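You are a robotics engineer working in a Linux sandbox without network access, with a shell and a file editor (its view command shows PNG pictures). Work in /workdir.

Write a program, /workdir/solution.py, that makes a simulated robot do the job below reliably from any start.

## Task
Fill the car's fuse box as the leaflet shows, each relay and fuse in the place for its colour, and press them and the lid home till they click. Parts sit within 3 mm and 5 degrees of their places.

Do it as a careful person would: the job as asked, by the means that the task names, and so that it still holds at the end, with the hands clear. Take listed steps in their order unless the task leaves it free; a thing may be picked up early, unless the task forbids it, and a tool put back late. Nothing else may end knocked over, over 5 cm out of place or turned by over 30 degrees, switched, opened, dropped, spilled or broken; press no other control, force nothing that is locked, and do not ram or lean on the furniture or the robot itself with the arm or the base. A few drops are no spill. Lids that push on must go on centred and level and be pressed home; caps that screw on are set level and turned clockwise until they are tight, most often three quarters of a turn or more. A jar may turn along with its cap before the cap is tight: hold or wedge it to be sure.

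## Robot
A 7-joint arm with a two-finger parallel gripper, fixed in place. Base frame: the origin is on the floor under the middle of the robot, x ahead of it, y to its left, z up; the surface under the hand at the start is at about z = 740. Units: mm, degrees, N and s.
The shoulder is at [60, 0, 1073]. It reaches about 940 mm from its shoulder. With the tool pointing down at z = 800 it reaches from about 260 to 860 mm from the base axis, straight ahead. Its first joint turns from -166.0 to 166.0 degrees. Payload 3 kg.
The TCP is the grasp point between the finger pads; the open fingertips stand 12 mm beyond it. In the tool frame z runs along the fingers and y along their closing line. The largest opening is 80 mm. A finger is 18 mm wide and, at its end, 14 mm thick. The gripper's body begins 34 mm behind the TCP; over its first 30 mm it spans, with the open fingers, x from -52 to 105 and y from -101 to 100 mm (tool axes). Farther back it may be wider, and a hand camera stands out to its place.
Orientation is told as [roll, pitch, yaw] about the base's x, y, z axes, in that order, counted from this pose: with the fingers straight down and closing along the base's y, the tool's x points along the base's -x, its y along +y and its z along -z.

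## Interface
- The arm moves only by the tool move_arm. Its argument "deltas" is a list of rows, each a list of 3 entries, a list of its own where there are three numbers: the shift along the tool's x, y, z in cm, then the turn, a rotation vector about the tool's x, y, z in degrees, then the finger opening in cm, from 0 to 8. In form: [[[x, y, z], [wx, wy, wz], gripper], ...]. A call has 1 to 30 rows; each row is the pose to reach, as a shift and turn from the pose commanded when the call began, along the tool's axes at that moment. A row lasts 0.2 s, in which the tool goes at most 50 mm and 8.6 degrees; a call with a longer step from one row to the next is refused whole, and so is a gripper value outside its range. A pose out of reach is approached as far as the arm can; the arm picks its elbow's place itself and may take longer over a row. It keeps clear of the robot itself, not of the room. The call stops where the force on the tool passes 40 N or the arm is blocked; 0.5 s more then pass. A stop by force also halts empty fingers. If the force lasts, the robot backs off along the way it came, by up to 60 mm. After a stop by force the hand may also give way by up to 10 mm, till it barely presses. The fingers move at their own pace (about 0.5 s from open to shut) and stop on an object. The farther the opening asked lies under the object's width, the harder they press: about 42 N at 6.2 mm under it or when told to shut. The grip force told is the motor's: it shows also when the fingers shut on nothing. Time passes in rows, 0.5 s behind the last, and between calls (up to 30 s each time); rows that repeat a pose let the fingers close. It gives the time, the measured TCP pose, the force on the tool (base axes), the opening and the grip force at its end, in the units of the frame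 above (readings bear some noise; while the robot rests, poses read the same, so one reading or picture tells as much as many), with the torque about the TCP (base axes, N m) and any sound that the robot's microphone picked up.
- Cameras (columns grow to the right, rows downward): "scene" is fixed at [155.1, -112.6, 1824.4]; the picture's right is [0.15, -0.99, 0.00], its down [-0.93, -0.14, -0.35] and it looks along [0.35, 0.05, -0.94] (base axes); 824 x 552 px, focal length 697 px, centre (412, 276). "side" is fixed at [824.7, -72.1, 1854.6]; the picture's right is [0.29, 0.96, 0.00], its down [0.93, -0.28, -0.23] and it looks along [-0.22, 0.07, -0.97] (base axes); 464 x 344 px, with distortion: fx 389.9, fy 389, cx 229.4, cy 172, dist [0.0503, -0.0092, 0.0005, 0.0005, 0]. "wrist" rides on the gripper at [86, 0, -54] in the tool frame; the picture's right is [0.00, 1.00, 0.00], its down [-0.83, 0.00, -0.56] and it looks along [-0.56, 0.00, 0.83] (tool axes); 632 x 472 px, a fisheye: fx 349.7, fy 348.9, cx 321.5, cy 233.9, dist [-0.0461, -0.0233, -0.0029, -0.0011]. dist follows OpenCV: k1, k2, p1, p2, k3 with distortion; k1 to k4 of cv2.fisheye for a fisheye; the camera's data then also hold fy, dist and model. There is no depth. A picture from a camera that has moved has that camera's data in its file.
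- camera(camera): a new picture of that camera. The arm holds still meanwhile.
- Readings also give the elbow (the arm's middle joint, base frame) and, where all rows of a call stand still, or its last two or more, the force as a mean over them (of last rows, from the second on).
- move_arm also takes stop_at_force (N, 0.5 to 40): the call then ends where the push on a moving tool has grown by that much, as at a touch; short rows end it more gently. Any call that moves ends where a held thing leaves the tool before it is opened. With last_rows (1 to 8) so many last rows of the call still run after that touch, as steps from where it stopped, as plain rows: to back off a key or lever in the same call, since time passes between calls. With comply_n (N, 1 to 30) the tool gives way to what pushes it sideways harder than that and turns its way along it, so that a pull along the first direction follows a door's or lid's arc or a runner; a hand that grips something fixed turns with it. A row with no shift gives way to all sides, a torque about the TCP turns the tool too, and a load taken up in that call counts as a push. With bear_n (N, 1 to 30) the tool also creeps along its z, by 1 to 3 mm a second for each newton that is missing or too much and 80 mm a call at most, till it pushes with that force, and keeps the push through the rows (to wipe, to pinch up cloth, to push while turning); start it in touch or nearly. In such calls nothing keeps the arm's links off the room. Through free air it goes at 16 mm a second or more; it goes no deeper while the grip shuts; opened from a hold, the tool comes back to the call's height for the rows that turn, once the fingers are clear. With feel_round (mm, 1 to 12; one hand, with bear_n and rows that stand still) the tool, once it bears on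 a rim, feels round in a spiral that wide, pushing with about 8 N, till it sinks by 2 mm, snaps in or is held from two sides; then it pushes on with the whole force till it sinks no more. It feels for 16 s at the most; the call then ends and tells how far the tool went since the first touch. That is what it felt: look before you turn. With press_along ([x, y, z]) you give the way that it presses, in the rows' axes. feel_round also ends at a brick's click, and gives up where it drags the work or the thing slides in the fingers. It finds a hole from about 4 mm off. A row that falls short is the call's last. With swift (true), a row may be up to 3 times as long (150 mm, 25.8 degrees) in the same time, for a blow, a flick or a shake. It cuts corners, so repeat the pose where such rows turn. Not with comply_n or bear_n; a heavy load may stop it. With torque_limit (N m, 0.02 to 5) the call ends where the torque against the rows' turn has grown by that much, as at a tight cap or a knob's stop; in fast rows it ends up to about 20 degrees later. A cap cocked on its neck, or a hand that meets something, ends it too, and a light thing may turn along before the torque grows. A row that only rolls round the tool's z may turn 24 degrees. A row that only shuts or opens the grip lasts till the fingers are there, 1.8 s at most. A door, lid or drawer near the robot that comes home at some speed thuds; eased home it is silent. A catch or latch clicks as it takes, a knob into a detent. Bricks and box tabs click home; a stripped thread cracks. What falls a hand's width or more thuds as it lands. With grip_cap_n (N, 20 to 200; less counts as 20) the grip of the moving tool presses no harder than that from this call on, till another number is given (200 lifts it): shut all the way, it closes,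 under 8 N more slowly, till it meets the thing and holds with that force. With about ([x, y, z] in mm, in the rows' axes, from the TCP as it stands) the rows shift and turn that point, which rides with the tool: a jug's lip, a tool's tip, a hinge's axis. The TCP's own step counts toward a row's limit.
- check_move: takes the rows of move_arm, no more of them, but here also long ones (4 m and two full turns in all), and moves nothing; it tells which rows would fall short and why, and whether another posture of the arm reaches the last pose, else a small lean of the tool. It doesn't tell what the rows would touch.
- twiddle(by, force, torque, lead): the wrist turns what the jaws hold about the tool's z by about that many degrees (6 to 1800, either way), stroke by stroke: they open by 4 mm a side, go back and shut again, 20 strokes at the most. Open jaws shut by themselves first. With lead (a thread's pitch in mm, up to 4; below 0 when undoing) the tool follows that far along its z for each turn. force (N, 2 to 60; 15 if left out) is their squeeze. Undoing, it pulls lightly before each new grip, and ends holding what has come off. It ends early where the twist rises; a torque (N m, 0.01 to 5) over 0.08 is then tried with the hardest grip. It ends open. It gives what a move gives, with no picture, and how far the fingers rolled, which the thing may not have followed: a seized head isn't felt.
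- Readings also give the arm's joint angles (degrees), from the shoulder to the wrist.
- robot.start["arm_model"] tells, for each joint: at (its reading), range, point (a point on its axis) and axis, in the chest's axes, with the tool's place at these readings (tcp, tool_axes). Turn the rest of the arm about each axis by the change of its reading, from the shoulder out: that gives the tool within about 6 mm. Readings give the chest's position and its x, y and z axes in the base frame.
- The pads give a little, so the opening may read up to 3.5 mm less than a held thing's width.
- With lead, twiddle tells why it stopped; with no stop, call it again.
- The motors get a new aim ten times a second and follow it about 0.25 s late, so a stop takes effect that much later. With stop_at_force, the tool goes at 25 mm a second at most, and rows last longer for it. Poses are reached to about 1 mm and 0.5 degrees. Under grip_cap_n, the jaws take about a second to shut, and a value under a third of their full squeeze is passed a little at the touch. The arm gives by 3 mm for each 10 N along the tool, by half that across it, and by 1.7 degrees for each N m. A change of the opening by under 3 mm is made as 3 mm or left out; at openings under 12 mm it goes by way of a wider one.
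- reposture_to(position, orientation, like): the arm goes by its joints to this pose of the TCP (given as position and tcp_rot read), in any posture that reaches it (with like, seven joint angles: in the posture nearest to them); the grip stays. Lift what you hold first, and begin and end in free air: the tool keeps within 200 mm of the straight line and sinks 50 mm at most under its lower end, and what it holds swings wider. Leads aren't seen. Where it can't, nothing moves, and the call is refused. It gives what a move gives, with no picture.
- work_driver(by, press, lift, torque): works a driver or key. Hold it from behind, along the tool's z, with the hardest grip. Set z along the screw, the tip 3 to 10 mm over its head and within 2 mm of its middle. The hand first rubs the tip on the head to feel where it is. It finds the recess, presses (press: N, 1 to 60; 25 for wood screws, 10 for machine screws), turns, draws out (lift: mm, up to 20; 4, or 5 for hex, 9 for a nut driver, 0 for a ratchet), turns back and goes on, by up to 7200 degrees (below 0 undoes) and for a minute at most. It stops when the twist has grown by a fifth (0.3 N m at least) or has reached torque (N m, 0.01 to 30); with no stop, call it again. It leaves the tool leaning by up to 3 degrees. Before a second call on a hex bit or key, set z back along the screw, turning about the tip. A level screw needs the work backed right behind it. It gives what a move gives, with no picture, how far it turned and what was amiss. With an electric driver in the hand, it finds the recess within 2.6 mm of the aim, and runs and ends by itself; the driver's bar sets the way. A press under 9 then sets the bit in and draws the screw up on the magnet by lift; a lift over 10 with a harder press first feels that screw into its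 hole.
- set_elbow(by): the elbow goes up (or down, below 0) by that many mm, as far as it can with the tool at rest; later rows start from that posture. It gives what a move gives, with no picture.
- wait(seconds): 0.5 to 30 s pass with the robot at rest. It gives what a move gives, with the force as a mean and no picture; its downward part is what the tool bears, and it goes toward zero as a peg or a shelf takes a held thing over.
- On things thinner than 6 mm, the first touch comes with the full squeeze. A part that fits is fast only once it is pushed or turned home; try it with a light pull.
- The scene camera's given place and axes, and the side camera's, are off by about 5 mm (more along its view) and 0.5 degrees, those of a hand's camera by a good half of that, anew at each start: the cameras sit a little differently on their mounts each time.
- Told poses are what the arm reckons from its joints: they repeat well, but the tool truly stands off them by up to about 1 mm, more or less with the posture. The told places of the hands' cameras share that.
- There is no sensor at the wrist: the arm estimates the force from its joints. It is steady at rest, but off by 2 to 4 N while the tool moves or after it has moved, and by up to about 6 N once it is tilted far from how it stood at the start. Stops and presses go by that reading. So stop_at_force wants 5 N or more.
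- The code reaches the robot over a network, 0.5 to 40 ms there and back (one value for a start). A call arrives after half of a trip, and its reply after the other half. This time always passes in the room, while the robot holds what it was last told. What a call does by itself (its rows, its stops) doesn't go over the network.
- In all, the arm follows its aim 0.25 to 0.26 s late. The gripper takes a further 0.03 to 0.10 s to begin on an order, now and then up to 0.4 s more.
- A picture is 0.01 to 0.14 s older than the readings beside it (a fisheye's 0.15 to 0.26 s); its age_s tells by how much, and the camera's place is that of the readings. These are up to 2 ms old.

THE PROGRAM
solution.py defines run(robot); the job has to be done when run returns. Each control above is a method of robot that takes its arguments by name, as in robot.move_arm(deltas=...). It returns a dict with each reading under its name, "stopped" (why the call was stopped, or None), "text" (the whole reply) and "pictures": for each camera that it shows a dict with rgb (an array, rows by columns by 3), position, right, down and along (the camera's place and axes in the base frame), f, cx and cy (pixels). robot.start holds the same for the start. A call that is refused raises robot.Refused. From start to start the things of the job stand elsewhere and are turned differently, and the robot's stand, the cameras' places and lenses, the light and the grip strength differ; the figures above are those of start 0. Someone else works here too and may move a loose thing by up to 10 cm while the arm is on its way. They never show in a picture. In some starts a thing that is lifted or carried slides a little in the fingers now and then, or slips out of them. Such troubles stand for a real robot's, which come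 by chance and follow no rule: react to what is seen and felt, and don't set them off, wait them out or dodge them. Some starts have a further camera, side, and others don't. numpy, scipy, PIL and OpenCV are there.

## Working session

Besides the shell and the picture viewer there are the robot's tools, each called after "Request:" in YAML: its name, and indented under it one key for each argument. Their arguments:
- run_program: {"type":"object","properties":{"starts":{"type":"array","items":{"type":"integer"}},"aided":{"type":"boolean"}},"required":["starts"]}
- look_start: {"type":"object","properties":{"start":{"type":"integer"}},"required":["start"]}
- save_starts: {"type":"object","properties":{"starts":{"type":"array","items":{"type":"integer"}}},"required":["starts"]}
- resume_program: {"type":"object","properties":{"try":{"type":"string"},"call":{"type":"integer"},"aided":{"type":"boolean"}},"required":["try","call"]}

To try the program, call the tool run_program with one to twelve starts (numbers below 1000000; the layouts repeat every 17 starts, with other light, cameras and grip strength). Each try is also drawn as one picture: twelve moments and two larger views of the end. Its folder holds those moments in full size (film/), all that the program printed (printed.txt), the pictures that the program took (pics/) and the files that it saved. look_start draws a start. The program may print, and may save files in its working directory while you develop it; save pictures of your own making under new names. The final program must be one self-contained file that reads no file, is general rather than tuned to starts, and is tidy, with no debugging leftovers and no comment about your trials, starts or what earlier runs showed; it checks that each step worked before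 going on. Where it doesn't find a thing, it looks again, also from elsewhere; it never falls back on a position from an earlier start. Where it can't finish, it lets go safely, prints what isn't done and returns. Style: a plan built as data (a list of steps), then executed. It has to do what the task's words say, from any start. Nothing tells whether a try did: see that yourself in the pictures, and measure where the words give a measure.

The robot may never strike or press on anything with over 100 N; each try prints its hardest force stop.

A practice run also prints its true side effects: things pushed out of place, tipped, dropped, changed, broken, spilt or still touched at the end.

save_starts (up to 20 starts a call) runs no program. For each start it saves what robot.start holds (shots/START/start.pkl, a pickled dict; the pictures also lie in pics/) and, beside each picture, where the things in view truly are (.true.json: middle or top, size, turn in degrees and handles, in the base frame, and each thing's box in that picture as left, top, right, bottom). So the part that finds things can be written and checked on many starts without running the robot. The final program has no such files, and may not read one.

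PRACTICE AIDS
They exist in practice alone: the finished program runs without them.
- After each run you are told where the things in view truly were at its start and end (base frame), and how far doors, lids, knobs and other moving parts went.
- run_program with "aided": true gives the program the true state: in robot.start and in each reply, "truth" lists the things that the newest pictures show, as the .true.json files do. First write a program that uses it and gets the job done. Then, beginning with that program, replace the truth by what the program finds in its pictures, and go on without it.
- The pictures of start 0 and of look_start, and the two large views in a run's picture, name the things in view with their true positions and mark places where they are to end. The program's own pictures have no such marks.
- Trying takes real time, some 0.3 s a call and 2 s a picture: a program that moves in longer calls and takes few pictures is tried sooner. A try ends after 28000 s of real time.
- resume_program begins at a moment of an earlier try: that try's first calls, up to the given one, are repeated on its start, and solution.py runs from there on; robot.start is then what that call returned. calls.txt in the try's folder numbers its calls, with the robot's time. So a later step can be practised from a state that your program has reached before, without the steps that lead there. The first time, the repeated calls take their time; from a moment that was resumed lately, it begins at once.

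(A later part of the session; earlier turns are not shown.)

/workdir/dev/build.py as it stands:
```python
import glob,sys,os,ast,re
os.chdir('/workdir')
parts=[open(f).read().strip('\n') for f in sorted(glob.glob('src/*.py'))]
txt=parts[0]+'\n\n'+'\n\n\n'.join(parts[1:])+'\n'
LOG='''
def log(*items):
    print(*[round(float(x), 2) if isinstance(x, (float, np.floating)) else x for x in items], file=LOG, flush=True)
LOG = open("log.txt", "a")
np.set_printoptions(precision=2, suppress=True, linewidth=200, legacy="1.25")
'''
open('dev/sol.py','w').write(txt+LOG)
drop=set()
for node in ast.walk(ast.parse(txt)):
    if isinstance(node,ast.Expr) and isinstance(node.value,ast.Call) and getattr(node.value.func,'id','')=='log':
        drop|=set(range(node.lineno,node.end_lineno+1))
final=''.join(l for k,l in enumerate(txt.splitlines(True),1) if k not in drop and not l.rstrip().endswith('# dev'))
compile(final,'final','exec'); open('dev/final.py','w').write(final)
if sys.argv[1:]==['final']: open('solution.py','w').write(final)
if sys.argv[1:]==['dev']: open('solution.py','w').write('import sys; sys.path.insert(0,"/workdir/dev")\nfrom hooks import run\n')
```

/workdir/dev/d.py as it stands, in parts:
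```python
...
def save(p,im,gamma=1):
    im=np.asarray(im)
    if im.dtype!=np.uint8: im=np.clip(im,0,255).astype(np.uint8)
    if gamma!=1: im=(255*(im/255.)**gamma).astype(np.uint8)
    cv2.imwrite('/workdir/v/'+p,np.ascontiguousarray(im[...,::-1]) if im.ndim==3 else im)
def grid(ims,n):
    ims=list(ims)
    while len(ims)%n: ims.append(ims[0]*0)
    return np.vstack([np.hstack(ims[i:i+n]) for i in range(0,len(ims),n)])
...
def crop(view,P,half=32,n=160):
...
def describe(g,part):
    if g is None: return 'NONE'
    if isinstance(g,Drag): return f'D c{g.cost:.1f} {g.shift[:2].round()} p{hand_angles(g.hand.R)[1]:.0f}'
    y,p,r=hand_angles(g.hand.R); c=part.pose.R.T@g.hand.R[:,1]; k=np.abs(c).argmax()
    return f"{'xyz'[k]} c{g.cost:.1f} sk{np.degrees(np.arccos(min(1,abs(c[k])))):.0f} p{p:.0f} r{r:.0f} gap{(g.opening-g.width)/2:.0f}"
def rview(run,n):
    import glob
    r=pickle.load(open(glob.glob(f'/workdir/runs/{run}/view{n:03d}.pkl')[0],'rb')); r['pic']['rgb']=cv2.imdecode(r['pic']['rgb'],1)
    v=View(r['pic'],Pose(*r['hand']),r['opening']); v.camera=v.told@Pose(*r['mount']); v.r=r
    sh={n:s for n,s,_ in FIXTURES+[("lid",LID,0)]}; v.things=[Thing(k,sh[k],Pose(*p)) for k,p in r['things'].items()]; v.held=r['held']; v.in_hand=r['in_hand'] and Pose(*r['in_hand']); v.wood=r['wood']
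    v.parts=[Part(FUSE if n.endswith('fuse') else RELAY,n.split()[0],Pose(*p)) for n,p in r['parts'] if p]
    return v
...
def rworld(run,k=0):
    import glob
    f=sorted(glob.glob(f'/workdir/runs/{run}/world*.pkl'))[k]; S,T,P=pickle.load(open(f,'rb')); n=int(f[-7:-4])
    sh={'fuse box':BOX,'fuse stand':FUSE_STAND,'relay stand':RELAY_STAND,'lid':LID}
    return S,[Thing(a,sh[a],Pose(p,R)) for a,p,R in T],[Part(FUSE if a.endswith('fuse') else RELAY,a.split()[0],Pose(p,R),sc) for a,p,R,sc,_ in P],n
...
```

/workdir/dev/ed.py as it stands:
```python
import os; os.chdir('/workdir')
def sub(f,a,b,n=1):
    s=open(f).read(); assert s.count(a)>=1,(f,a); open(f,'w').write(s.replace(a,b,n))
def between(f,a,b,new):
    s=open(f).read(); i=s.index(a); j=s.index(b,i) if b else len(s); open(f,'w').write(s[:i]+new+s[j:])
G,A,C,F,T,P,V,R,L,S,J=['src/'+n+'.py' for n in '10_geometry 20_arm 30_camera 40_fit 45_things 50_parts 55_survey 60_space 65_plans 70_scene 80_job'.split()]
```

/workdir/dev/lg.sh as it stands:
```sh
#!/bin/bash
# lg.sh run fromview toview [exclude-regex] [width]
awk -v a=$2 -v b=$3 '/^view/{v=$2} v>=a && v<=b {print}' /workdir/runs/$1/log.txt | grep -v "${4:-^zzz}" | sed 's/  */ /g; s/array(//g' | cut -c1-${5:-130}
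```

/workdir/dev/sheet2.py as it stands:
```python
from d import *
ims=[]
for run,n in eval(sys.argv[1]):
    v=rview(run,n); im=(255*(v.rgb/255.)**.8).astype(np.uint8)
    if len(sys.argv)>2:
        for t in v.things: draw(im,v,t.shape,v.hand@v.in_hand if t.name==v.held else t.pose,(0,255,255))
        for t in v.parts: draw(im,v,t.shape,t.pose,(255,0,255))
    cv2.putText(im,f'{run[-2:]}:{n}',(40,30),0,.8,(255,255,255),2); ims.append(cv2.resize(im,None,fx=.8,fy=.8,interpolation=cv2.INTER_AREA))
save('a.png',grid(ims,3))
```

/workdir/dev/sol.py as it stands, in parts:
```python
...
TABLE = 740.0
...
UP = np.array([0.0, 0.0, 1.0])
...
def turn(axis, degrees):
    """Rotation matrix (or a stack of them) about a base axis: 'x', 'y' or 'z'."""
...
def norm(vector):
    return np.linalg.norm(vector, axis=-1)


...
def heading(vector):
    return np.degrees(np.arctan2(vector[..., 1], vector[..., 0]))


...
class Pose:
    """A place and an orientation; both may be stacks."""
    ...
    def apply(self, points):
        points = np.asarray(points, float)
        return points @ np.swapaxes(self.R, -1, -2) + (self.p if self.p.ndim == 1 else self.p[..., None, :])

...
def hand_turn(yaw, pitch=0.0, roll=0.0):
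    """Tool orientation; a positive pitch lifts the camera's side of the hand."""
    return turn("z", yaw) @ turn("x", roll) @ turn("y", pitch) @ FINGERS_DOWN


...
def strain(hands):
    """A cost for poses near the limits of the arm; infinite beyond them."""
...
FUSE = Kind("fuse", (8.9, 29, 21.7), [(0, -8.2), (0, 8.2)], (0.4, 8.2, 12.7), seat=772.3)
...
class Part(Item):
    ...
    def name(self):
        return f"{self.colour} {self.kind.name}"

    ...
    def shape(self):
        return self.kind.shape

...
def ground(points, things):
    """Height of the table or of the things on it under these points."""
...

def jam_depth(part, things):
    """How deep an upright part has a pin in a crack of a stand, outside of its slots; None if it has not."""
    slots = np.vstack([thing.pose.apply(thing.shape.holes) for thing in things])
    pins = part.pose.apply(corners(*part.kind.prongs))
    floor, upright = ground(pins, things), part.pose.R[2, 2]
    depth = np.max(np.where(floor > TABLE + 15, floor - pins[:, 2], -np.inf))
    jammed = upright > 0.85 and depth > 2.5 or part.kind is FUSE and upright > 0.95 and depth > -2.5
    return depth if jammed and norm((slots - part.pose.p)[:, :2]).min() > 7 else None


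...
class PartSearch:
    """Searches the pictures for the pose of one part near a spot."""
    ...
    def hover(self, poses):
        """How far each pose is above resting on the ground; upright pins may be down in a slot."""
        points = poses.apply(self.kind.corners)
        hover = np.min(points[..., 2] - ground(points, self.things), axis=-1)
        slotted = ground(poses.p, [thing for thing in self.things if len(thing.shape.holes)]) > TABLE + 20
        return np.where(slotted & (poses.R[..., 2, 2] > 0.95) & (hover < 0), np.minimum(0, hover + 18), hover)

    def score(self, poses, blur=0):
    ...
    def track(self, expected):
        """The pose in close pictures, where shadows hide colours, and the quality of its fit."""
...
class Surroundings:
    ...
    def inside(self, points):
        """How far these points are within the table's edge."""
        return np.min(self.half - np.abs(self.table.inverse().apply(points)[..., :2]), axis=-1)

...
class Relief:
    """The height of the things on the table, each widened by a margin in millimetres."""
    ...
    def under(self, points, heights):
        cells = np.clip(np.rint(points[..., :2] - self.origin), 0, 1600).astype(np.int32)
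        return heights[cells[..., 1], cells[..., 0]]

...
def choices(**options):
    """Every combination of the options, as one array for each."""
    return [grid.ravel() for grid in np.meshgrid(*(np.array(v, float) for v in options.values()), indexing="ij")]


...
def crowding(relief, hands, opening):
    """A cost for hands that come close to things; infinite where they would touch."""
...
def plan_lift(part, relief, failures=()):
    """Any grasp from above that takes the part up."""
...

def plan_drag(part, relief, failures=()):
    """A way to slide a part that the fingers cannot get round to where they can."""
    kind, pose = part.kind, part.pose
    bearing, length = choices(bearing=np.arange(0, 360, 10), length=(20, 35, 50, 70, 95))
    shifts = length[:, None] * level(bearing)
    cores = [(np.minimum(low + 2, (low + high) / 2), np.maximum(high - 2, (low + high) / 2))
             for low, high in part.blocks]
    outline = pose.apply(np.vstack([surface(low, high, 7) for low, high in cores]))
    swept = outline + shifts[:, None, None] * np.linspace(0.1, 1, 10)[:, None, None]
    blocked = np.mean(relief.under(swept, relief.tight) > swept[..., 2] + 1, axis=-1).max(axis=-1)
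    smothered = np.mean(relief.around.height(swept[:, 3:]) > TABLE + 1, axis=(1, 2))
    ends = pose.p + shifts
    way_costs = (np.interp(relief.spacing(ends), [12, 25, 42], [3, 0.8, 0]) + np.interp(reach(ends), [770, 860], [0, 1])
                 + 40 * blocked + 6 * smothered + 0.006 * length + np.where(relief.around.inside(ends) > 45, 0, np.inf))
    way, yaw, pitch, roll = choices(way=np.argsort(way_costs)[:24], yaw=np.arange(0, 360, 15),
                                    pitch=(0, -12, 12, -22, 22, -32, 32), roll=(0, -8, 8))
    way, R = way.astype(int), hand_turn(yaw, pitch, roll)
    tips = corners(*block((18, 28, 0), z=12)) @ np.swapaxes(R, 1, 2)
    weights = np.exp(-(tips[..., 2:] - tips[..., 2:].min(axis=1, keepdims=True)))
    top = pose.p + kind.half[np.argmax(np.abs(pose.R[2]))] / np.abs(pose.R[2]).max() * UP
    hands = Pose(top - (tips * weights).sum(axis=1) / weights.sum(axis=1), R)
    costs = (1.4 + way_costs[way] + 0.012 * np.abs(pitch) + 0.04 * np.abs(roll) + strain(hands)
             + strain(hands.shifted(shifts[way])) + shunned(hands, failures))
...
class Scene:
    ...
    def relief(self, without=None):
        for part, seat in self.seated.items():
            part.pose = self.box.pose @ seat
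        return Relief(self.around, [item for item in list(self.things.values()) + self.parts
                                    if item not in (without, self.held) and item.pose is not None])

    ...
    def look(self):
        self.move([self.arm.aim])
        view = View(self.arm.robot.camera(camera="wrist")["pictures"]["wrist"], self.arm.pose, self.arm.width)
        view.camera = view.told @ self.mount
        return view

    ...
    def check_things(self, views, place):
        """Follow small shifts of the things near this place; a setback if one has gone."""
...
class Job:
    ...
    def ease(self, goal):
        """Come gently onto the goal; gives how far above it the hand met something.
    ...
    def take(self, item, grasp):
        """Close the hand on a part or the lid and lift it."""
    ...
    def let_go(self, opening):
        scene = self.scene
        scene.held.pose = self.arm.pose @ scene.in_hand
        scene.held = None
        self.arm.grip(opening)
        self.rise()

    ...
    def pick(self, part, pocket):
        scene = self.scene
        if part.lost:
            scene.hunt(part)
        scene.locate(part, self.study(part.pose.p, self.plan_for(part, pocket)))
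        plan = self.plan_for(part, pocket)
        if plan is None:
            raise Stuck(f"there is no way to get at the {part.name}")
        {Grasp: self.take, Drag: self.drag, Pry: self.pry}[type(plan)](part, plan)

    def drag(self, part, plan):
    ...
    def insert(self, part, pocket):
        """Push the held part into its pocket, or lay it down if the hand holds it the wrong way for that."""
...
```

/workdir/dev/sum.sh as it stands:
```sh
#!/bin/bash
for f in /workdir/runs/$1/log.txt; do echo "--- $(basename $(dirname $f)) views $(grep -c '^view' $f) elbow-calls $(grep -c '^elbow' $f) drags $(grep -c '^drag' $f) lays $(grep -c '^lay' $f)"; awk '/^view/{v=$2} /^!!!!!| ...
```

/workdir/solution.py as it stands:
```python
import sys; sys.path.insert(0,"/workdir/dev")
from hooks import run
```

```bash
cd /workdir; bash dev/sum.sh '035*' 120 9 | cut -c1-130; grep -n "green fuse" runs/035_start1007/log.txt | grep -v "^[0-9]*:search" | sed 's/  */ /g' | cut -c1-150 | head -24
```

```text
--- 035_start1006 views 100 elbow-calls 0 drags 1 lays 8
52: the blue fuse has slid in the fingers [581.1 -61.1 830.2] [ 0.2 -1.1 -1. ] -16.86
54: the blue fuse has slid in the fingers [580.9 -62.7 830.4] [1. 0.6 0.9] -17.83
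--- 035_start1007 views 391 elbow-calls 0 drags 2 lays 51
16: the fingers missed the white relay [749.7 244.3 774.1] [0.3 0.3 1. ] -10.17
79: the lid is not where it was [472.9 220.6 880.8] [0.3 0. 0.2] 7.3
184: no green fuse is to be seen [362.1 131.3 956.9] [-1.7 -2.7 -3.8] 7.88
214: no green fuse is to be seen [502.3 60.7 963.5] [ 1.2 -0.6 0.3] -3.98
303: the red fuse is not near its last place [ 488.9 159.9 1031.8] [ 0.3 -2.8 0.6] -10.31
339: no green fuse is to be seen [460. 492.6 840.8] [-1. -1.2 -1.2] -34.17
362: no green fuse is to be seen [417.5 29.7 959.3] [ 1. -1.8 0.8] 38.22
--- 035_start1008 views 139 elbow-calls 0 drags 3 lays 10
23: the arm stopped on its way (stopped in row 5: the held thing left the tool; the commanded pose is now the measured o
83: there is no way to get at the yellow fuse [211.4 819.2 840.6] [-1.1 -0.3 -0.2] -12.45
85: there is no way to get at the yellow fuse [168.5 799. 886.1] [-0.2 1. 2.4] 36.69
93: the fingers missed the green fuse [375.5 715.9 754.1] [0.7 0.8 1.1] 39.21
99: the arm stopped on its way (stopped in row 5: the held thing left the tool; the commanded pose is now the measured o
103: the fuse stand is not where it was [356.9 735.9 953.1] [0.3 0.8 1.2] -22.42
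--- 035_start1009 views 112 elbow-calls 0 drags 2 lays 8
51: the blue fuse was not where it had been [497.4 456. 978.7] [-0.7 2.3 -0.6] -8.09
91: the green fuse has slid in the fingers [606.4 350.8 828.8] [-0.4 0.7 -1.6] -36.94
95: the arm stopped on its way (stopped in row 5: the held thing left the tool; the commanded pose is now the measured o
--- 035_start1010 views 108 elbow-calls 0 drags 1 lays 10
23: the fingers missed the black relay [ 495.3 -341.3 760.4] [-1.1 0.4 -0.3] 46.9
--- 035_start1011 views 132 elbow-calls 0 drags 1 lays 11
16: the arm stopped on its way (stopped in row 3: the held thing left the tool; the commanded pose is now the measured o
49: the green relay has slid in the fingers [ 636.7 -147. 829.7] [ 1.3 -0.7 0.5] -31.58
63: the arm stopped on its way (stopped in row 3: the held thing left the tool; the commanded pose is now the measured o
96: the fuse stand is not where it was [699.4 287.8 833.4] [1.7 0.2 1. ] -24.68
--- 035_start1012 views 106 elbow-calls 0 drags 3 lays 10
--- 035_start1013 views 125 elbow-calls 0 drags 1 lays 10
83: the fuse stand is not where it was [662.1 28.9 828.8] [ 0.5 -0.3 -0.7] -27.4
96: put down [437.9 297.4 757.6]
--- 035_start1014 views 95 elbow-calls 0 drags 0 lays 8
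--- 035_start1015 views 109 elbow-calls 0 drags 2 lays 9
81: the arm stopped on its way (stopped in row 2: the held thing left the tool; the commanded pose is now the measured o
--- 035_start1016 views 109 elbow-calls 0 drags 0 lays 9
16: the fingers missed the white relay [661. 90.4 752.7] [-2.1 -1.1 0.3] -1.82
50: the arm stopped on its way (stopped in row 5: the held thing left the tool; the commanded pose is now the measured o
318:===== press the green fuse home
323:measure green fuse 2 0.49 [341.23 613.89 774.49] [ 2.47 1.53 -0.21] [-0. -0. -1.]
325:take green fuse 200.0 0.72 [ 45. -10. 0.] short 0.0 off [ 0.06 0.28 -0.58] width 29.0
328: held green fuse 0.5 [-1.08 -1.38 2.29] [-0.33 -1.38 -0.09] [ -0.66 -23.01 -1.24] 0.04
329:lay green fuse 3.85 [ 43. -37. 0.] short 0.52
373:measure green fuse 2 0.73 [382.54 766.92 745.42] [-0.44 -0.98 0.93] [-1. 0. -0.]
375:take green fuse 20.0 1.53 [ 94. -20. 0.] short 0.0 off [-0.5 0.36 -0.25] width 34.4
378: held green fuse 0.7 [ 1.24 -5.79 10.74] [0.22 0.56 1.22] [ 1.01 -1.38 -0.12] 0.01
380:lay green fuse 0.27 [-135. -19. 1.] short 0.6
384:measure green fuse 2 0.65 [369.56 125.2 793.69] [-0.53 1.17 0.74] [-1. -0. -0.]
385:take green fuse 200.0 0.68 [136. 84. 0.] short 0.0 off [ 0.24 -0.57 0.61] width 29.0
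388: held green fuse 0.7 [-6.65 0.79 10.82] [-1.97 0.79 1.34] [-0.03 -0.04 -0.06] 0.01
392: held green fuse 0.71 [-6.49 0.65 10.88] [ 0.16 -0.14 0.07] [0.06 0.73 0.16] 0.0
393:insert green fuse [-110. -6. -0.] [473.84 531.46 805.77]
662:===== press the green fuse home
663:!!!!! no green fuse is to be seen [362.1 131.3 956.9] [-1.7 -2.7 -3.8] 7.88
702:!!!!! no green fuse is to be seen [502.3 60.7 963.5] [ 1.2 -0.6 0.3] -3.98
1048:===== press the green fuse home
1049:!!!!! no green fuse is to be seen [460. 492.6 840.8] [-1. -1.2 -1.2] -34.17
1089:!!!!! no green fuse is to be seen [417.5 29.7 959.3] [ 1. -1.8 0.8] 38.22
```

```bash
cd /workdir; export OMP_NUM_THREADS=1 OPENBLAS_NUM_THREADS=1; sed -n 318,336p runs/035_start1007/log.txt | sed 's/  */ /g' | cut -c1-150; grep -m1 "^search" runs/035_start1007/log.txt | grep -o "('green fuse[^)]*)[^)]*)"; grep -H "^measure green fuse.*77[0-9]\.[0-9]* *\]" runs/0{2[6-9],30}*/log.txt | sed 's/  */ /g; s/runs.//; s/.log.txt:measure//' | grep "\[ *3[34][0-9]" | cut -c1-130 | head -12; cd dev; n=$(sed -n 320p ../runs/035_start1007/log.txt | cut -d' ' -f2); python3 - <<E
from d import *
ims=[]
for k in (74,75,76,77):
    v=rview('035_start1007',k); P=np.array([339,612,774.]) if k<76 else v.hand.p
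    im,to=crop(v,P,45,380); ims.append((255*(im/255.)**.7).astype(np.uint8))
save('a.png',grid(ims,4))
E
echo $n
```

```text
===== press the green fuse home
view 75 [332.2 615.2 890.5] [160. 0. 0.] t 909.7 elbow -45 q [ 50 35 19 98 -14 50 -86] [ -0. 49. -94.]
view 76 [334.5 608.5 851.1] [ 45. -10. -0.] t 914.7 elbow 15 q [ 72 34 -6 108 -1 29 23] [-7. 30. 27.]
check box 669 0.57 [0.35 0.06 0. ] 0.02
check fuse stand 471 0.59 [0.16 0.24 0. ] -0.08
measure green fuse 2 0.49 [341.23 613.89 774.49] [ 2.47 1.53 -0.21] [-0. -0. -1.]
measure orange fuse 2 0.72 [387.65 638.5 749.69] [ 1.76 -0.87 0.29] [-0.95 0.31 -0.01]
take green fuse 200.0 0.72 [ 45. -10. 0.] short 0.0 off [ 0.06 0.28 -0.58] width 29.0
 width 28.6 [0.5 0.3 0.3]
view 77 [433.4 169.2 852.5] [135. 40. 0.] t 929.0 elbow 18 q [ 63 7 -29 152 -71 39 -37] [-74. 41. -36.]
 held green fuse 0.5 [-1.08 -1.38 2.29] [-0.33 -1.38 -0.09] [ -0.66 -23.01 -1.24] 0.04
lay green fuse 3.85 [ 43. -37. 0.] short 0.52
view 78 [466.2 223.2 920.3] [163. 0. 0.] t 947.6 elbow 0 q [ 39 0 -10 144 -1 36 -134] [ -1. 36. -133.]
view 79 [472.9 220.6 880.8] [45. 0. -0.] t 952.5 elbow 7 q [ 40 6 -12 144 2 30 -18] [ -1. 30. -16.]
check lid 473 0.15 [-0.14 -0.14 0. ] 0.4
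!!!!! the lid is not where it was [472.9 220.6 880.8] [0.3 0. 0.2] 7.3

view 80 [ 473.5 158.2 1031.8] [65. 0. -0.] t 959.0 elbow -30 q [ 41 -16 -19 141 -7 54 -38] [ -0. 54. -43.]
view 81 [ 351.1 334.4 1030.7] [93. 0. 0.] t 961.9 elbow -8 q [ 54 -15 -5 141 -2 54 -43] [ -0. 54. -44.]
('green fuse', array([383., 768., 745.]), 0.71)
('green fuse', array([339., 612., 775.]), 0.52)
026_start21 green fuse 2 0.67 [338.44 610.71 774.16] [-0.18 -0.02 -0.68] [0. 0. 1.]
026_start21 green fuse 2 0.65 [339.66 612.49 777.36] [-0.37 1.37 -6.01] [-0. -0. 1.]
027_start21 green fuse 2 0.66 [338.43 610.71 774.62] [-0.23 -0.09 -0.19] [-0. -0. 1.]
027_start21 green fuse 2 0.69 [338.49 610. 774.52] [ 0.06 -0.7 -0.1 ] [-0. -0. 1.]
027_start21 green fuse 2 0.67 [341. 610.97 776.68] [ 2.51 0.97 -0.84] [0.02 0.1 0.99]
027_start21 green fuse 2 0.66 [340.47 610.16 776.51] [-0.53 -0.81 -0.16] [0.02 0.1 1. ]
027_start21 green fuse 2 0.68 [344.14 608.58 776.42] [ 3.67 -1.59 -3.1 ] [0.02 0.08 1. ]
027_start21 green fuse 2 0.68 [346.98 607.3 778.66] [ 2.84 -1.27 -0.75] [0.02 0.15 0.99]
027_start21 green fuse 2 0.69 [346.28 607.52 778.05] [-0.7 0.22 -0.61] [0.02 0.15 0.99]
027_start21 green fuse 2 0.69 [346.66 607.24 778.3 ] [ 0.38 -0.29 0.25] [0.01 0.15 0.99]
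027_start21 green fuse 2 0.7 [347.4 607.01 778.08] [ 0.74 -0.23 -0.22] [0.01 0.15 0.99]
027_start21 green fuse 2 0.7 [347.73 607.34 778.55] [-0.02 0.2 0.03] [0.02 0.15 0.99]
76
```

View /workdir/v/a.png

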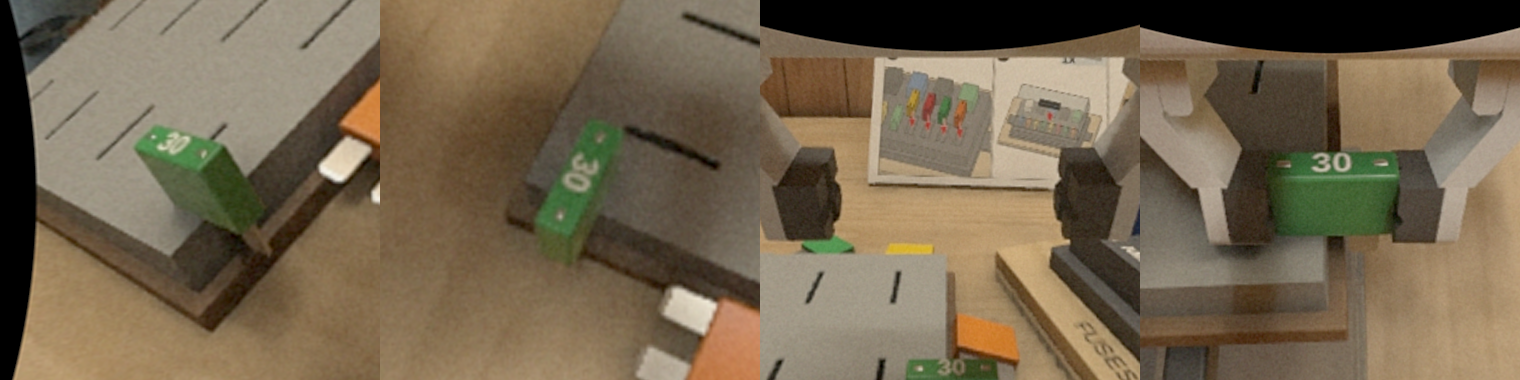

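```bash
cd /workdir; export OMP_NUM_THREADS=1 OPENBLAS_NUM_THREADS=1; cat > dev/jamtest.py <<'E'
from d import *
import glob,re
for f in sorted(glob.glob('/workdir/runs/*/log.txt')):
    run=f.split('/')[3]
    if int(run.split('start')[1])%17!=4 or int(run[:3])<23: continue
    n=None; out=[]
    for l in open(f):
        if l.startswith('view'): n=int(l.split()[1])
        m=re.match(r'measure green fuse \d+ \S+ \[\s*(\S+)\s+(\S+)\s+([\d.]+)',l)
        if m and abs(float(m[1])-342)<12 and abs(float(m[2])-610)<12 and float(m[3])>770 and len(out)<4:
            try: V=[rview(run,n-1),rview(run,n)]
            except Exception: continue
            v=V[1]; part=min(v.parts,key=lambda p:norm(p.pose.p-[340,610,775]))
            r=[]
            for k in range(3):
                pose,q=PartSearch(FUSE,'green',part.pose.p,V,v.wood,v.things).track(part.pose if k else Pose(part.pose.p,part.pose.R@turn('x',180)))
                d=jam_depth(Part(FUSE,'green',pose),v.things); r.append(f"{pose.R[2,2]:.1f}/{q:.2f}/{d and round(d)}")
            out.append(f"{n}({part.pose.R[2,2]:.0f}): "+' '.join(r))
    if out: print(run,' | '.join(out))
E
cd dev; python3 jamtest.py | cut -c1-230; cd ..; python3 - <<'E'
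import sys; sys.path.insert(0,'/workdir/dev')
from ed import *
sub(P,'''        hover = np.min(points[..., 2] - ground(points, self.things), axis=-1)
        slotted = ground(poses.p, [thing for thing in self.things if len(thing.shape.holes)]) > TABLE + 20
''','''        hover = np.min(points[..., 2] - ground(points, self.things), axis=-1)
        holders = [thing for thing in self.things if len(thing.shape.holes)]
        slotted = ground(points[..., 8:, :], holders).max(axis=-1) > TABLE + 20
''')
E
python3 dev/build.py dev; echo after; cd dev; python3 jamtest.py | cut -c1-230
```

```text
026_start21 12(1): -1.0/0.56/None 1.0/0.68/12 1.0/0.68/12 | 16(1): -1.0/0.56/None -1.0/0.56/None -1.0/0.57/None
027_start21 12(1): -1.0/0.57/None 1.0/0.67/12 1.0/0.67/12 | 14(1): -1.0/0.56/None 1.0/0.71/12 1.0/0.71/12 | 18(1): -1.0/0.55/None 1.0/0.67/11 1.0/0.67/11 | 20(1): -1.0/0.56/None 1.0/0.66/11 1.0/0.66/11
027_start4 12(1): -1.0/0.46/None 1.0/0.57/12 1.0/0.57/12 | 16(1): -1.0/0.50/None 1.0/0.58/10 1.0/0.58/10 | 20(1): -1.0/0.46/None 1.0/0.55/9 1.0/0.55/9 | 24(1): 1.0/0.52/6 1.0/0.53/6 1.0/0.53/6
028_start21 12(1): -1.0/0.56/None 1.0/0.69/12 1.0/0.69/12 | 18(1): -1.0/0.55/None 1.0/0.64/11 1.0/0.64/11 | 22(1): 1.0/0.66/10 1.0/0.66/10 1.0/0.66/10 | 28(1): 1.0/0.63/10 1.0/0.63/10 1.0/0.63/10
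028_start4 12(1): -1.0/0.45/None 1.0/0.54/12 1.0/0.54/12 | 18(1): -1.0/0.48/None 1.0/0.54/11 1.0/0.53/11 | 22(1): 1.0/0.51/11 1.0/0.51/11 1.0/0.51/11 | 28(1): 1.0/0.54/10 1.0/0.54/10 1.0/0.54/10
030_start21 16(1): -1.0/0.49/None 1.0/0.62/12 1.0/0.62/12 | 18(1): 1.0/0.64/5 1.0/0.65/5 1.0/0.65/5
030_start38 16(1): -1.0/0.57/None 1.0/0.71/12 1.0/0.71/12 | 18(1): 1.0/0.72/4 1.0/0.72/4 1.0/0.72/4
030_start4 16(1): -1.0/0.47/None 1.0/0.55/12 1.0/0.55/12 | 18(1): 1.0/0.53/5 1.0/0.52/4 1.0/0.53/4
035_start1007 76(-1): 1.0/0.64/12 -1.0/0.49/None -1.0/0.49/None
after
026_start21 12(1): 1.0/0.67/12 1.0/0.67/12 1.0/0.67/12 | 16(1): 1.0/0.65/9 1.0/0.65/9 1.0/0.65/9
027_start21 12(1): 1.0/0.66/12 1.0/0.66/12 1.0/0.66/12 | 14(1): 1.0/0.69/12 1.0/0.69/12 1.0/0.69/12 | 18(1): 1.0/0.67/11 1.0/0.67/11 1.0/0.67/11 | 20(1): 1.0/0.66/11 1.0/0.66/11 1.0/0.66/11
027_start4 12(1): 1.0/0.56/12 1.0/0.56/12 1.0/0.56/12 | 16(1): 1.0/0.58/10 1.0/0.58/10 1.0/0.58/10 | 20(1): 1.0/0.55/9 1.0/0.55/9 1.0/0.55/9 | 24(1): 1.0/0.52/6 1.0/0.53/6 1.0/0.53/6
028_start21 12(1): 1.0/0.67/12 1.0/0.67/12 1.0/0.67/12 | 18(1): 1.0/0.64/11 1.0/0.64/11 1.0/0.64/11 | 22(1): 1.0/0.66/10 1.0/0.66/10 1.0/0.66/10 | 28(1): 1.0/0.63/10 1.0/0.63/10 1.0/0.63/10
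028_start4 12(1): 1.0/0.54/12 1.0/0.55/12 1.0/0.55/12 | 18(1): 1.0/0.53/11 1.0/0.54/11 1.0/0.53/11 | 22(1): 1.0/0.51/11 1.0/0.51/11 1.0/0.51/11 | 28(1): 1.0/0.54/10 1.0/0.54/10 1.0/0.54/10
030_start21 16(1): 1.0/0.61/12 1.0/0.61/12 1.0/0.61/12 | 18(1): 1.0/0.60/5 1.0/0.59/5 1.0/0.59/5
030_start38 16(1): 1.0/0.72/12 1.0/0.71/12 1.0/0.71/12 | 18(1): 1.0/0.71/4 1.0/0.71/4 1.0/0.71/4
030_start4 16(1): 1.0/0.53/12 1.0/0.53/12 1.0/0.53/12 | 18(1): 1.0/0.52/5 1.0/0.52/5 1.0/0.51/5
035_start1007 76(-1): 1.0/0.61/12 1.0/0.61/12 1.0/0.61/12
```

```bash
cd /workdir; export OMP_NUM_THREADS=1 OPENBLAS_NUM_THREADS=1; python3 - <<'E'
import sys; sys.path.insert(0,'/workdir/dev')
from ed import *
sub(P,'''        holders = [thing for thing in self.things if len(thing.shape.holes)]
        slotted = ground(points[..., 8:, :], holders).max(axis=-1) > TABLE + 20
''','''        pins, holders = points[..., -8:, :], [thing for thing in self.things if len(thing.shape.holes)]
        slotted = ground(pins, holders).max(axis=-1) > TABLE + 20
''')
sub(P,'''def jam_depth(part, things):''','''def at_slot(part, things):
    slots = np.vstack([thing.pose.apply(thing.shape.holes) for thing in things])
    return norm((slots - part.pose.p)[:, :2]).min() < 7


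def jam_depth(part, things):''')
sub(P,'''    slots = np.vstack([thing.pose.apply(thing.shape.holes) for thing in things])
    pins =''','''    pins =''')
sub(P,'if jammed and norm((slots - part.pose.p)[:, :2]).min() > 7 else None','if jammed and not at_slot(part, things) else None')
sub(J,'''        {Grasp: self.take, Drag: self.drag, Pry: self.pry}[type(plan)](part, plan)
''','''        {Grasp: self.lift, Drag: self.drag, Pry: self.pry}[type(plan)](part, plan)

    def lift(self, part, grasp):
        """Take a part; one that stood on end outside the slots goes back down if a stand comes along with it."""
        scene = self.scene
        self.take(part, grasp)
        if abs(part.pose.R[2, 2]) > 0.5 and not at_slot(part, scene.standing):
            try:
                scene.check_things([scene.look()], part.pose.p)
            except Moved:
                self.ease(grasp.hand)
                self.let_go(grasp.opening)
                raise
''')
E
python3 dev/build.py dev
for x in "1008 101 103" "1011 95 96" "1013 82 83"; do set -- $x; bash dev/lg.sh 035_start$1 $2 $3 'push\|^view\|^$' 130; awk -v a=$3 '/^view/{v=$2} v>a && /^found fuse/{print; exit}' runs/035_start$1/log.txt;  grep -m1 "^found fuse" runs/035_start$1/log.txt; done; grep -B12 "40 N" runs/035_start1012/log.txt | grep -v "^view" | sed 's/  */ /g' | cut -c1-110 | tail -6; cd dev; python3 sheet2.py "[('035_start1008',103),('035_start1011',95),('035_start1011',96),('035_start1013',82),('035_start1013',83),('035_start1008',85)]" o
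```

```text
check box 2002 0.56 [-0.44 0.05 0. ] 0.01
check fuse stand 991 0.18 [ 0.09 -0.07 0. ] -0.58
!!!!! the fuse stand is not where it was [356.9 735.9 953.1] [0.3 0.8 1.2] -22.42
found fuse stand [224.39 692.48 740.  ] 131.51 0.76
found fuse stand [237.51 697.61 740.  ] 135.55 0.54
check fuse stand 360 0.1 [0.45 0.71 0. ] 0.39
!!!!! the fuse stand is not where it was [699.4 287.8 833.4] [1.7 0.2 1. ] -24.68
found fuse stand [652.77 184.59 740.  ] 79.35 0.74
found fuse stand [610.96 184.75 740.  ] 90.26 0.64
check box 708 0.5 [0.48 0.08 0. ] 0.04
check fuse stand 242 0.16 [-1.08 -1.38 0. ] 0.59
!!!!! the fuse stand is not where it was [662.1 28.9 828.8] [ 0.5 -0.3 -0.7] -27.4
found fuse stand [628.43 127.79 740.  ] 94.7 0.62
found fuse stand [608.05  76.37 740.  ] 90.58 0.34
```

View /workdir/v/a.png

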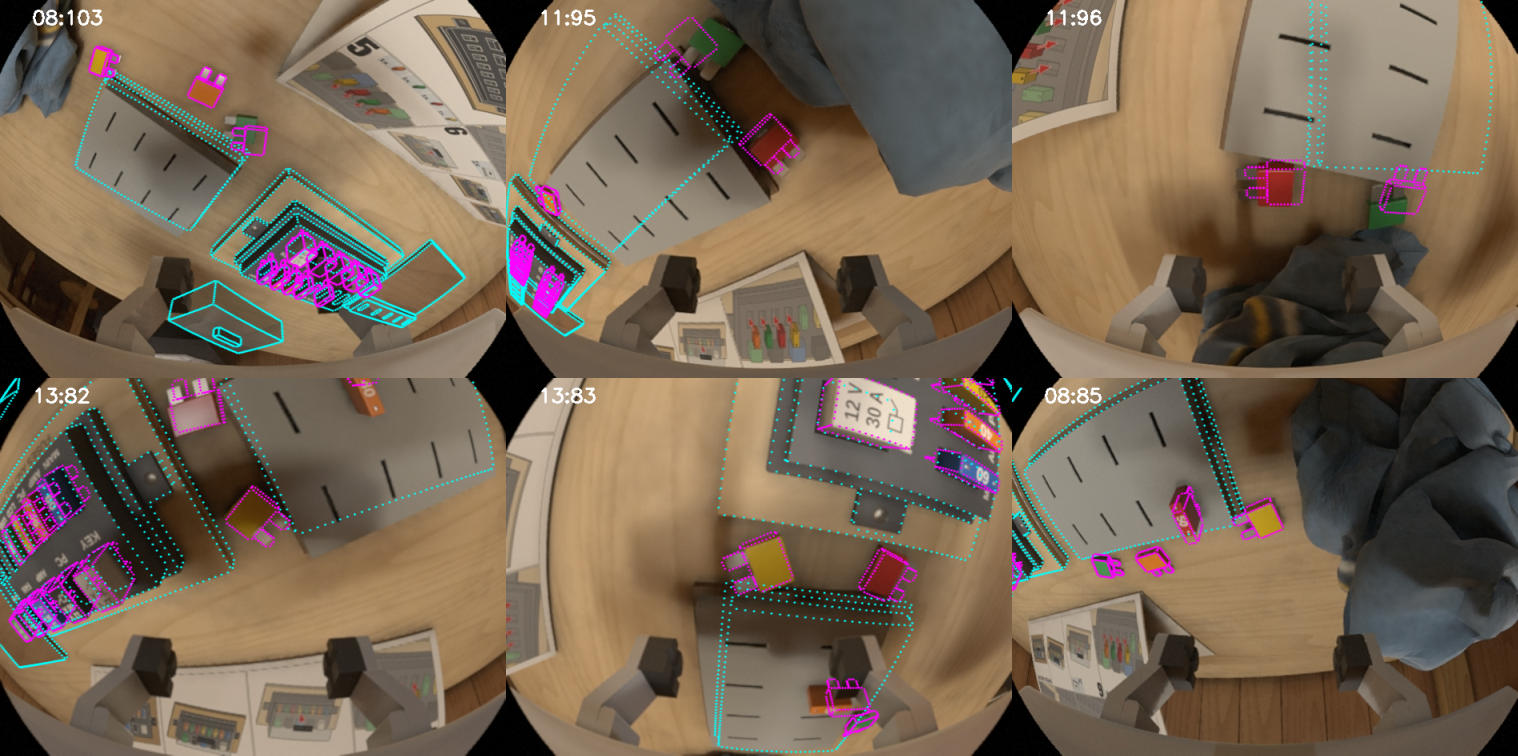

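```bash
cd /workdir; export OMP_NUM_THREADS=1 OPENBLAS_NUM_THREADS=1; for x in "1011 96" "1013 83" "1008 103"; do set -- $x; echo "== $1"; awk -v b=$2 '/^view/{v=$2} v<=b && /^check fuse stand|^take|^drag|^  dragged|^!!!!|^  width|^  touch/{print v": "$0}' runs/035_start$1/log.txt | sed 's/  */ /g' | grep -v "width 2[78]\.[0-9] \[" | tail -13 | cut -c1-125; done; grep -c "40 N" runs/035_start1012/log.txt; grep "dragged" runs/035_start1012/log.txt | cut -c1-140
```

```text
== 1011
83: check fuse stand 334 0.63 [-0.2 0.16 0. ] 0.13
83: take green fuse 200.0 0.29 [90. 0. 0.] short 0.0 off [0.04 0.08 0.05] width 29.0
87: check fuse stand 325 0.72 [-0.13 0.13 0. ] 0.05
87: take yellow fuse 20.0 1.1 [-6. 0. 0.] short 0.0 off [-0.07 0.25 0.3 ] width 34.4
87: width 33.6 [0.1 0.7 1.2]
90: take yellow fuse 200.0 0.98 [ 0. 78. 0.] short 0.0 off [ 0.16 -0.22 0.62] width 29.0
94: check fuse stand 298 0.58 [ 0.1 -0.16 0. ] 0.16
94: touch 8 12.88 [-0.8 0.6 1.4]
94: touch 9 12.68 [-0.7 0.3 2.2]
94: drag red fuse 2.37 [95. 0. 0.] [90. 0. 0.] short 12.68
94: dragged [56.1 -0.6 2.8] [-1.1 -0.2 3.7] stopped in row 28: the force on the tool changed by as much as was asked; the com
96: check fuse stand 360 0.1 [0.45 0.71 0. ] 0.39
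96: !!!!! the fuse stand is not where it was [699.4 287.8 833.4] [1.7 0.2 1. ] -24.68
== 1013
67: check fuse stand 366 0.64 [-0.4 0.05 0. ] -0.09
67: take yellow fuse 200.0 1.12 [47. 0. 0.] short 0.0 off [ 0.17 -0.84 0. ] width 32.37
70: take yellow fuse 200.0 0.76 [-89. 84. -0.] short 0.0 off [-0.26 -0.29 0.21] width 29.0
74: check fuse stand 281 0.56 [ 0.37 -0.04 0. ] -0.0
74: take green fuse 200.0 0.1 [22. 0. 0.] short 0.0 off [-0.73 0.02 0.2 ] width 29.0
77: take green fuse 200.0 0.77 [-88. 84. -0.] short 0.0 off [ 0.11 -0.21 -0.07] width 29.0
81: check fuse stand 168 0.56 [-0.05 -0.02 0. ] 0.04
81: touch 8 11.64 [-0.6 0.8 1.7]
81: touch 9 11.64 [0.1 0.4 1.1]
81: drag yellow fuse 2.63 [95. 0. 0.] [105. 22. 0.] short 11.64
81: dragged [24.3 0.5 2.8] [-0.6 1. 0.8] stopped in row 13: the force on the tool changed by as much as was asked; the comman
83: check fuse stand 242 0.16 [-1.08 -1.38 0. ] 0.59
83: !!!!! the fuse stand is not where it was [662.1 28.9 828.8] [ 0.5 -0.3 -0.7] -27.4
== 1008
91: touch 9 10.06 [-1. -0.7 3. ]
91: drag green fuse 2.24 [20. 0. 0.] [60. 0. 0.] short 10.06
91: dragged [19.2 1.4 3.2] [-0.9 1.5 6.1] None
93: check fuse stand 283 0.69 [-0.05 -0.07 0. ] 0.05
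93: take green fuse 20.0 2.75 [ 44. -10. 0.] short 0.0 off [-0.18 -0.44 -0.18] width 41.49
93: width 0.0 [0.7 0.9 1.1]
93: !!!!! the fingers missed the green fuse [375.5 715.9 754.1] [0.7 0.8 1.1] 39.21
97: check fuse stand 961 0.65 [ 0.05 -0.51 0. ] 0.0
99: check fuse stand 230 0.57 [-0.17 0.34 0. ] -0.04
99: take green fuse 200.0 2.65 [167. 20. 0.] short 0.0 off [ 0.45 -0.22 0.14] width 36.95
99: !!!!! the arm stopped on its way (stopped in row 5: the held thing left the tool; the commanded pose is now the measured 
103: check fuse stand 991 0.18 [ 0.09 -0.07 0. ] -0.58
103: !!!!! the fuse stand is not where it was [356.9 735.9 953.1] [0.3 0.8 1.2] -22.42
0
  dragged [34.5  0.9  2.7] [-3.2  3.5  4.8] None
  dragged [ 12.2 -14.1   3. ] [-4.2  2.9  6. ] None
  dragged [ 11.6 -14.5   3.1] [-3.4  3.7  5.9] None
```

```bash
cd /workdir; export OMP_NUM_THREADS=1 OPENBLAS_NUM_THREADS=1; cat > dev/dragtest.py <<'E'
from d import *
import glob,re
for f in sorted(glob.glob('/workdir/runs/03[45]*/log.txt')):
    run=f.split('/')[3]; n=None; L=open(f).read().split('\n'); last=None
    for i,l in enumerate(L):
        if l.startswith('view'): n=int(l.split()[1])
        m=re.match(r'measure (\w+ \w+) \d+ \S+ \[\s*(\S+)\s+(\S+)\s+([\d.]+)',l)
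        if m and L[i-1].startswith('check'): last=m
        if l.startswith('drag '):
            ws=sorted(glob.glob(f'/workdir/runs/{run}/world*')); k=max(j for j,w in enumerate(ws) if int(w[-7:-4])<=n)
            S=rworld(run,k)[0]; v=rview(run,n); c=np.array([float(x) for x in last.groups()[1:]])
            part=min((p for p in v.parts if p.name==last[1]),key=lambda p:norm(p.pose.p-c))
            part.pose,_=PartSearch(part.kind,part.colour,c,[rview(run,n-1),v],v.wood,v.things).track(Pose(c,part.pose.R))
            rel=Relief(S,v.things+[p for p in v.parts if p is not part])
            nxt=next((x for x in L[i+1:] if x.startswith('check fuse stand' if 'fuse' in part.name else 'check relay stand')),'')
            mv=re.findall(r'-?\d+\.?\d*',nxt)
            print(run[-4:],n,part.name[:8],'z%.0f'%c[2],'was',' '.join(l.split()[3:6]),'| now',describe(plan_drag(part,rel),part),'| lift',describe(plan_lift(part,rel),part)[:6],'| q',mv[1:4])
E
python3 - <<'E'
import sys; sys.path.insert(0,'/workdir/dev')
from ed import *
sub(L,'''    smothered = np.mean(''','''    leaning = np.abs(pose.R[2]).max() < 0.99
    rubbing = leaning * length * np.any(relief.under(swept, relief.tight) > TABLE, axis=-1).mean(axis=-1)
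    smothered = np.mean(''')
sub(L,'''                 + 40 * blocked + 6 * smothered + 0.006 * length + np.where(relief.around.inside(ends) > 45, 0, np.inf))
''','''                 + 40 * blocked + 6 * smothered + 0.006 * length + 0.03 * rubbing
                 + np.where((relief.around.inside(ends) > 45) & (rubbing < 36), 0, np.inf))
''')
E
python3 dev/build.py dev; cd dev; python3 dragtest.py
```

```text
1000 46 orange f z745 was 2.01 [-6.08 34.47 | now D c1.6 [-6. 34.] p0 | lift z c1.7 | q ['0.63', '-0.46', '-0.53']
1000 69 yellow f z746 was 2.1 [ 17.1 | now D c1.7 [ 12. -33.] p0 | lift z c3.3 | q ['0.52', '0.38', '0.12']
1000 85 green fu z750 was 2.18 [-22.5 26.81 | now D c1.7 [ 0. 50.] p0 | lift y c3.4 | q ['0.61', '1.64', '-0.63']
1002 82 yellow f z746 was 2.07 [32.89 11.97 | now D c1.7 [33. 12.] p0 | lift y c3.4 | q ['0.67', '0.08', '-0.45']
1003 33 blue rel z751 was 5.61 [-25. 43.3 | now D c5.2 [-25.  43.] p-32 | lift z c5.6 | q ['0.81', '-0.8', '0.28']
1003 35 blue rel z751 was 3.42 [ 0. | now D c1.5 [ 0. 20.] p0 | lift z c3.4 | q ['0.75', '0.08', '-0.15']
1003 37 blue rel z751 was 4.96 [ 0. | now D c1.5 [ 3. 20.] p0 | lift z c3.3 | q ['0.68', '0.77', '0.33']
1003 39 blue rel z750 was 6.45 [ 0. | now D c1.5 [ -0. -20.] p0 | lift z c3.4 | q ['0.68', '0.77', '0.33']
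1003 41 blue rel z751 was 7.95 [ 0. | now D c1.5 [ -0. -20.] p0 | lift z c3.1 | q ['0.68', '0.77', '0.33']
1003 43 blue rel z750 was 9.46 [ -0. | now D c1.5 [ 0. 20.] p0 | lift z c3.2 | q ['0.68', '0.77', '0.33']
1006 34 black re z750 was 2.22 [-70. 0. | now D c1.8 [-70.   0.] p0 | lift z c3.1 | q ['0.74', '-0.16', '-0.03']
1007 43 black re z751 was 2.03 [-6.08 34.47 | now D c1.6 [-6. 34.] p0 | lift y c2.8 | q ['0.75', '0.05', '0.29']
1007 60 orange f z747 was 2.01 [-11.97 -32.89 | now D c1.6 [ -6. -34.] p0 | lift y c1.7 | q ['0.73', '2.24', '1.92']
1008 43 black re z751 was 2.01 [-17.5 -30.31 | now D c1.6 [-18. -30.] p0 | lift z c3.3 | q ['0.74', '-0.12', '0.16']
1008 56 blue fus z746 was 2.92 [-82.27 -47.5 | now D c2.8 [-82. -48.] p-12 | lift y c3.4 | q ['0.38', '0.25', '-0.38']
1008 91 green fu z745 was 2.24 [20. 0. | now D c1.9 [20. -3.] p0 | lift z c2.2 | q ['0.69', '-0.05', '-0.07']
1009 45 blue fus z749 was 2.94 [60.62 35. | now D c2.7 [61. 35.] p12 | lift NONE | q ['0.65', '0.11', '0.99']
1009 101 orange f z745 was 2.38 [35. 0. | now D c2.0 [35.  0.] p-12 | lift z c1.1 | q ['0.64', '0.2', '-0.41']
1010 79 yellow f z747 was 2.04 [-26.81 -22.5 | now D c1.6 [-27. -22.] p0 | lift z c2.1 | q ['0.58', '0.29', '0.51']
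1011 94 red fuse z750 was 2.37 [95. 0. | now D c2.0 [89. 32.] p0 | lift z c4.6 | q ['0.1', '0.45', '0.71']
1012 84 green fu z745 was 4.16 [35. 0. | now D c3.8 [35.  0.] p32 | lift NONE | q ['0.54', '-0.34', '0.55']
1012 86 green fu z745 was 5.34 [ 12.86 | now D c3.4 [ 13. -15.] p32 | lift NONE | q ['0.51', '0.02', '-0.1']
1012 88 green fu z745 was 6.54 [ 12.86 | now D c3.0 [ 13. -15.] p32 | lift NONE | q ['0.56', '0.62', '-0.5']
1013 81 yellow f z746 was 2.63 [95. 0. | now D c2.7 [ 94. -16.] p32 | lift z c2.8 | q ['0.16', '-1.08', '-1.38']
1015 72 yellow f z745 was 3.1 [-72.77 -61.06 | now D c2.7 [-73. -61.] p32 | lift NONE | q ['0.64', '0.12', '0.1']
1015 87 red fuse z748 was 2.24 [17.1 46.98 | now D c1.8 [43. 25.] p12 | lift y c3.4 | q ['0.58', '0.06', '0.36']
```

```bash
cd /workdir; export OMP_NUM_THREADS=1 OPENBLAS_NUM_THREADS=1; python3 - <<'E'
import sys; sys.path.insert(0,'/workdir/dev')
from ed import *
sub(L,'''def plan_drag(part, relief, failures=()):''','''def grasp_costs(part, places, relief):
    """Roughly how hard the part would be to take if it lay on the table at these places, turned as it is."""
    axis = 1 if abs(part.pose.R[2, 1]) < 0.75 else 0
    place, flip, pitch = choices(place=range(len(places)), flip=(-90, 90), pitch=(0, -20, 20))
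    hands = Pose(places[place.astype(int)] * [1, 1, 0] + (TABLE + 16) * UP,
                 hand_turn(heading(part.pose.R[:, axis]) + flip, pitch))
    costs = crowding(relief, hands, 2 * part.kind.half[axis] + 10) + strain(hands) + 0.012 * np.abs(pitch)
    return costs.reshape(len(places), -1).min(axis=1)


def plan_drag(part, relief, failures=()):''')
sub(L,'''                 + 40 * blocked + 6 * smothered + 0.006 * length + 0.03 * rubbing
''','''                 + 40 * blocked + 6 * smothered + 0.006 * length + 0.03 * rubbing
                 + 0.5 * np.minimum(grasp_costs(part, ends, relief), 3)
''')
E
python3 dev/build.py dev; cd dev; time python3 dragtest.py | cut -d'|' -f1,2,3 | awk '{$1=$1};1' | cut -c1-100
```

```text
1000 46 orange f z745 was 2.01 [-6.08 34.47 | now D c1.8 [-6. 34.] p0 | lift z c1.7
1000 69 yellow f z746 was 2.1 [ 17.1 | now D c1.7 [ 12. -33.] p0 | lift z c3.3
1000 85 green fu z750 was 2.18 [-22.5 26.81 | now D c1.7 [-9. 49.] p0 | lift y c3.4
1002 82 yellow f z746 was 2.07 [32.89 11.97 | now D c1.9 [54. 45.] p0 | lift y c3.4
1003 33 blue rel z751 was 5.61 [-25. 43.3 | now D c4.7 [ 16. -94.] p-32 | lift z c5.6
1003 35 blue rel z751 was 3.42 [ 0. | now D c3.0 [ 0. 20.] p0 | lift z c3.4
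1003 37 blue rel z751 was 4.96 [ 0. | now D c3.0 [ 3. 20.] p0 | lift z c3.3
1003 39 blue rel z750 was 6.45 [ 0. | now D c3.0 [ -0. -20.] p0 | lift z c3.4
1003 41 blue rel z751 was 7.95 [ 0. | now D c3.0 [ -0. -20.] p0 | lift z c3.1
1003 43 blue rel z750 was 9.46 [ -0. | now D c3.0 [ 0. 20.] p0 | lift z c3.2
1006 34 black re z750 was 2.22 [-70. 0. | now D c1.9 [-70. 0.] p0 | lift z c3.1
1007 43 black re z751 was 2.03 [-6.08 34.47 | now D c2.1 [-45. -54.] p0 | lift y c2.8
1007 60 orange f z747 was 2.01 [-11.97 -32.89 | now D c1.6 [ -6. -34.] p0 | lift y c1.7
1008 43 black re z751 was 2.01 [-17.5 -30.31 | now D c1.6 [-27. -22.] p0 | lift z c3.3
1008 56 blue fus z746 was 2.92 [-82.27 -47.5 | now D c3.0 [-82. -48.] p-12 | lift y c3.4
1008 91 green fu z745 was 2.24 [20. 0. | now D c3.4 [20. -3.] p0 | lift z c2.2
1009 45 blue fus z749 was 2.94 [60.62 35. | now D c4.2 [61. 35.] p12 | lift NONE
1009 101 orange f z745 was 2.38 [35. 0. | now D c3.1 [-47. 82.] p-12 | lift z c1.1
1010 79 yellow f z747 was 2.04 [-26.81 -22.5 | now D c1.6 [-27. -22.] p0 | lift z c2.1
1011 94 red fuse z750 was 2.37 [95. 0. | now D c3.5 [89. 32.] p0 | lift z c4.6
1012 84 green fu z745 was 4.16 [35. 0. | now D c5.3 [35. 0.] p32 | lift NONE
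1012 86 green fu z745 was 5.34 [ 12.86 | now D c4.9 [ 13. -15.] p32 | lift NONE
1012 88 green fu z745 was 6.54 [ 12.86 | now D c4.5 [ 13. -15.] p32 | lift NONE
1013 81 yellow f z746 was 2.63 [95. 0. | now D c4.2 [ 94. -16.] p32 | lift z c2.8
1015 72 yellow f z745 was 3.1 [-72.77 -61.06 | now D c2.8 [-73. -61.] p32 | lift NONE
1015 87 red fuse z748 was 2.24 [17.1 46.98 | now D c1.9 [17. 47.] p12 | lift y c3.4
real	1m8.227s
user	1m5.965s
sys	0m1.969s
```

```bash
cd /workdir; cat > dev/mode.py <<'E'
sol.PLAN[:]=[sol.PLAN[0]]+[s for s in sol.PLAN if 'green fuse' in s.title]+[sol.PLAN[-1]]
_pry=sol.plan_pry; ST={'on':False}
sol.plan_pry=lambda *a: _pry(*a) if ST['on'] else None
_lift=Job.lift
def lift(self,part,g):
    try: _lift(self,part,g)
    except Moved: ST['on']=True; raise
Job.lift=lift
E
```

```text
(no output)
```

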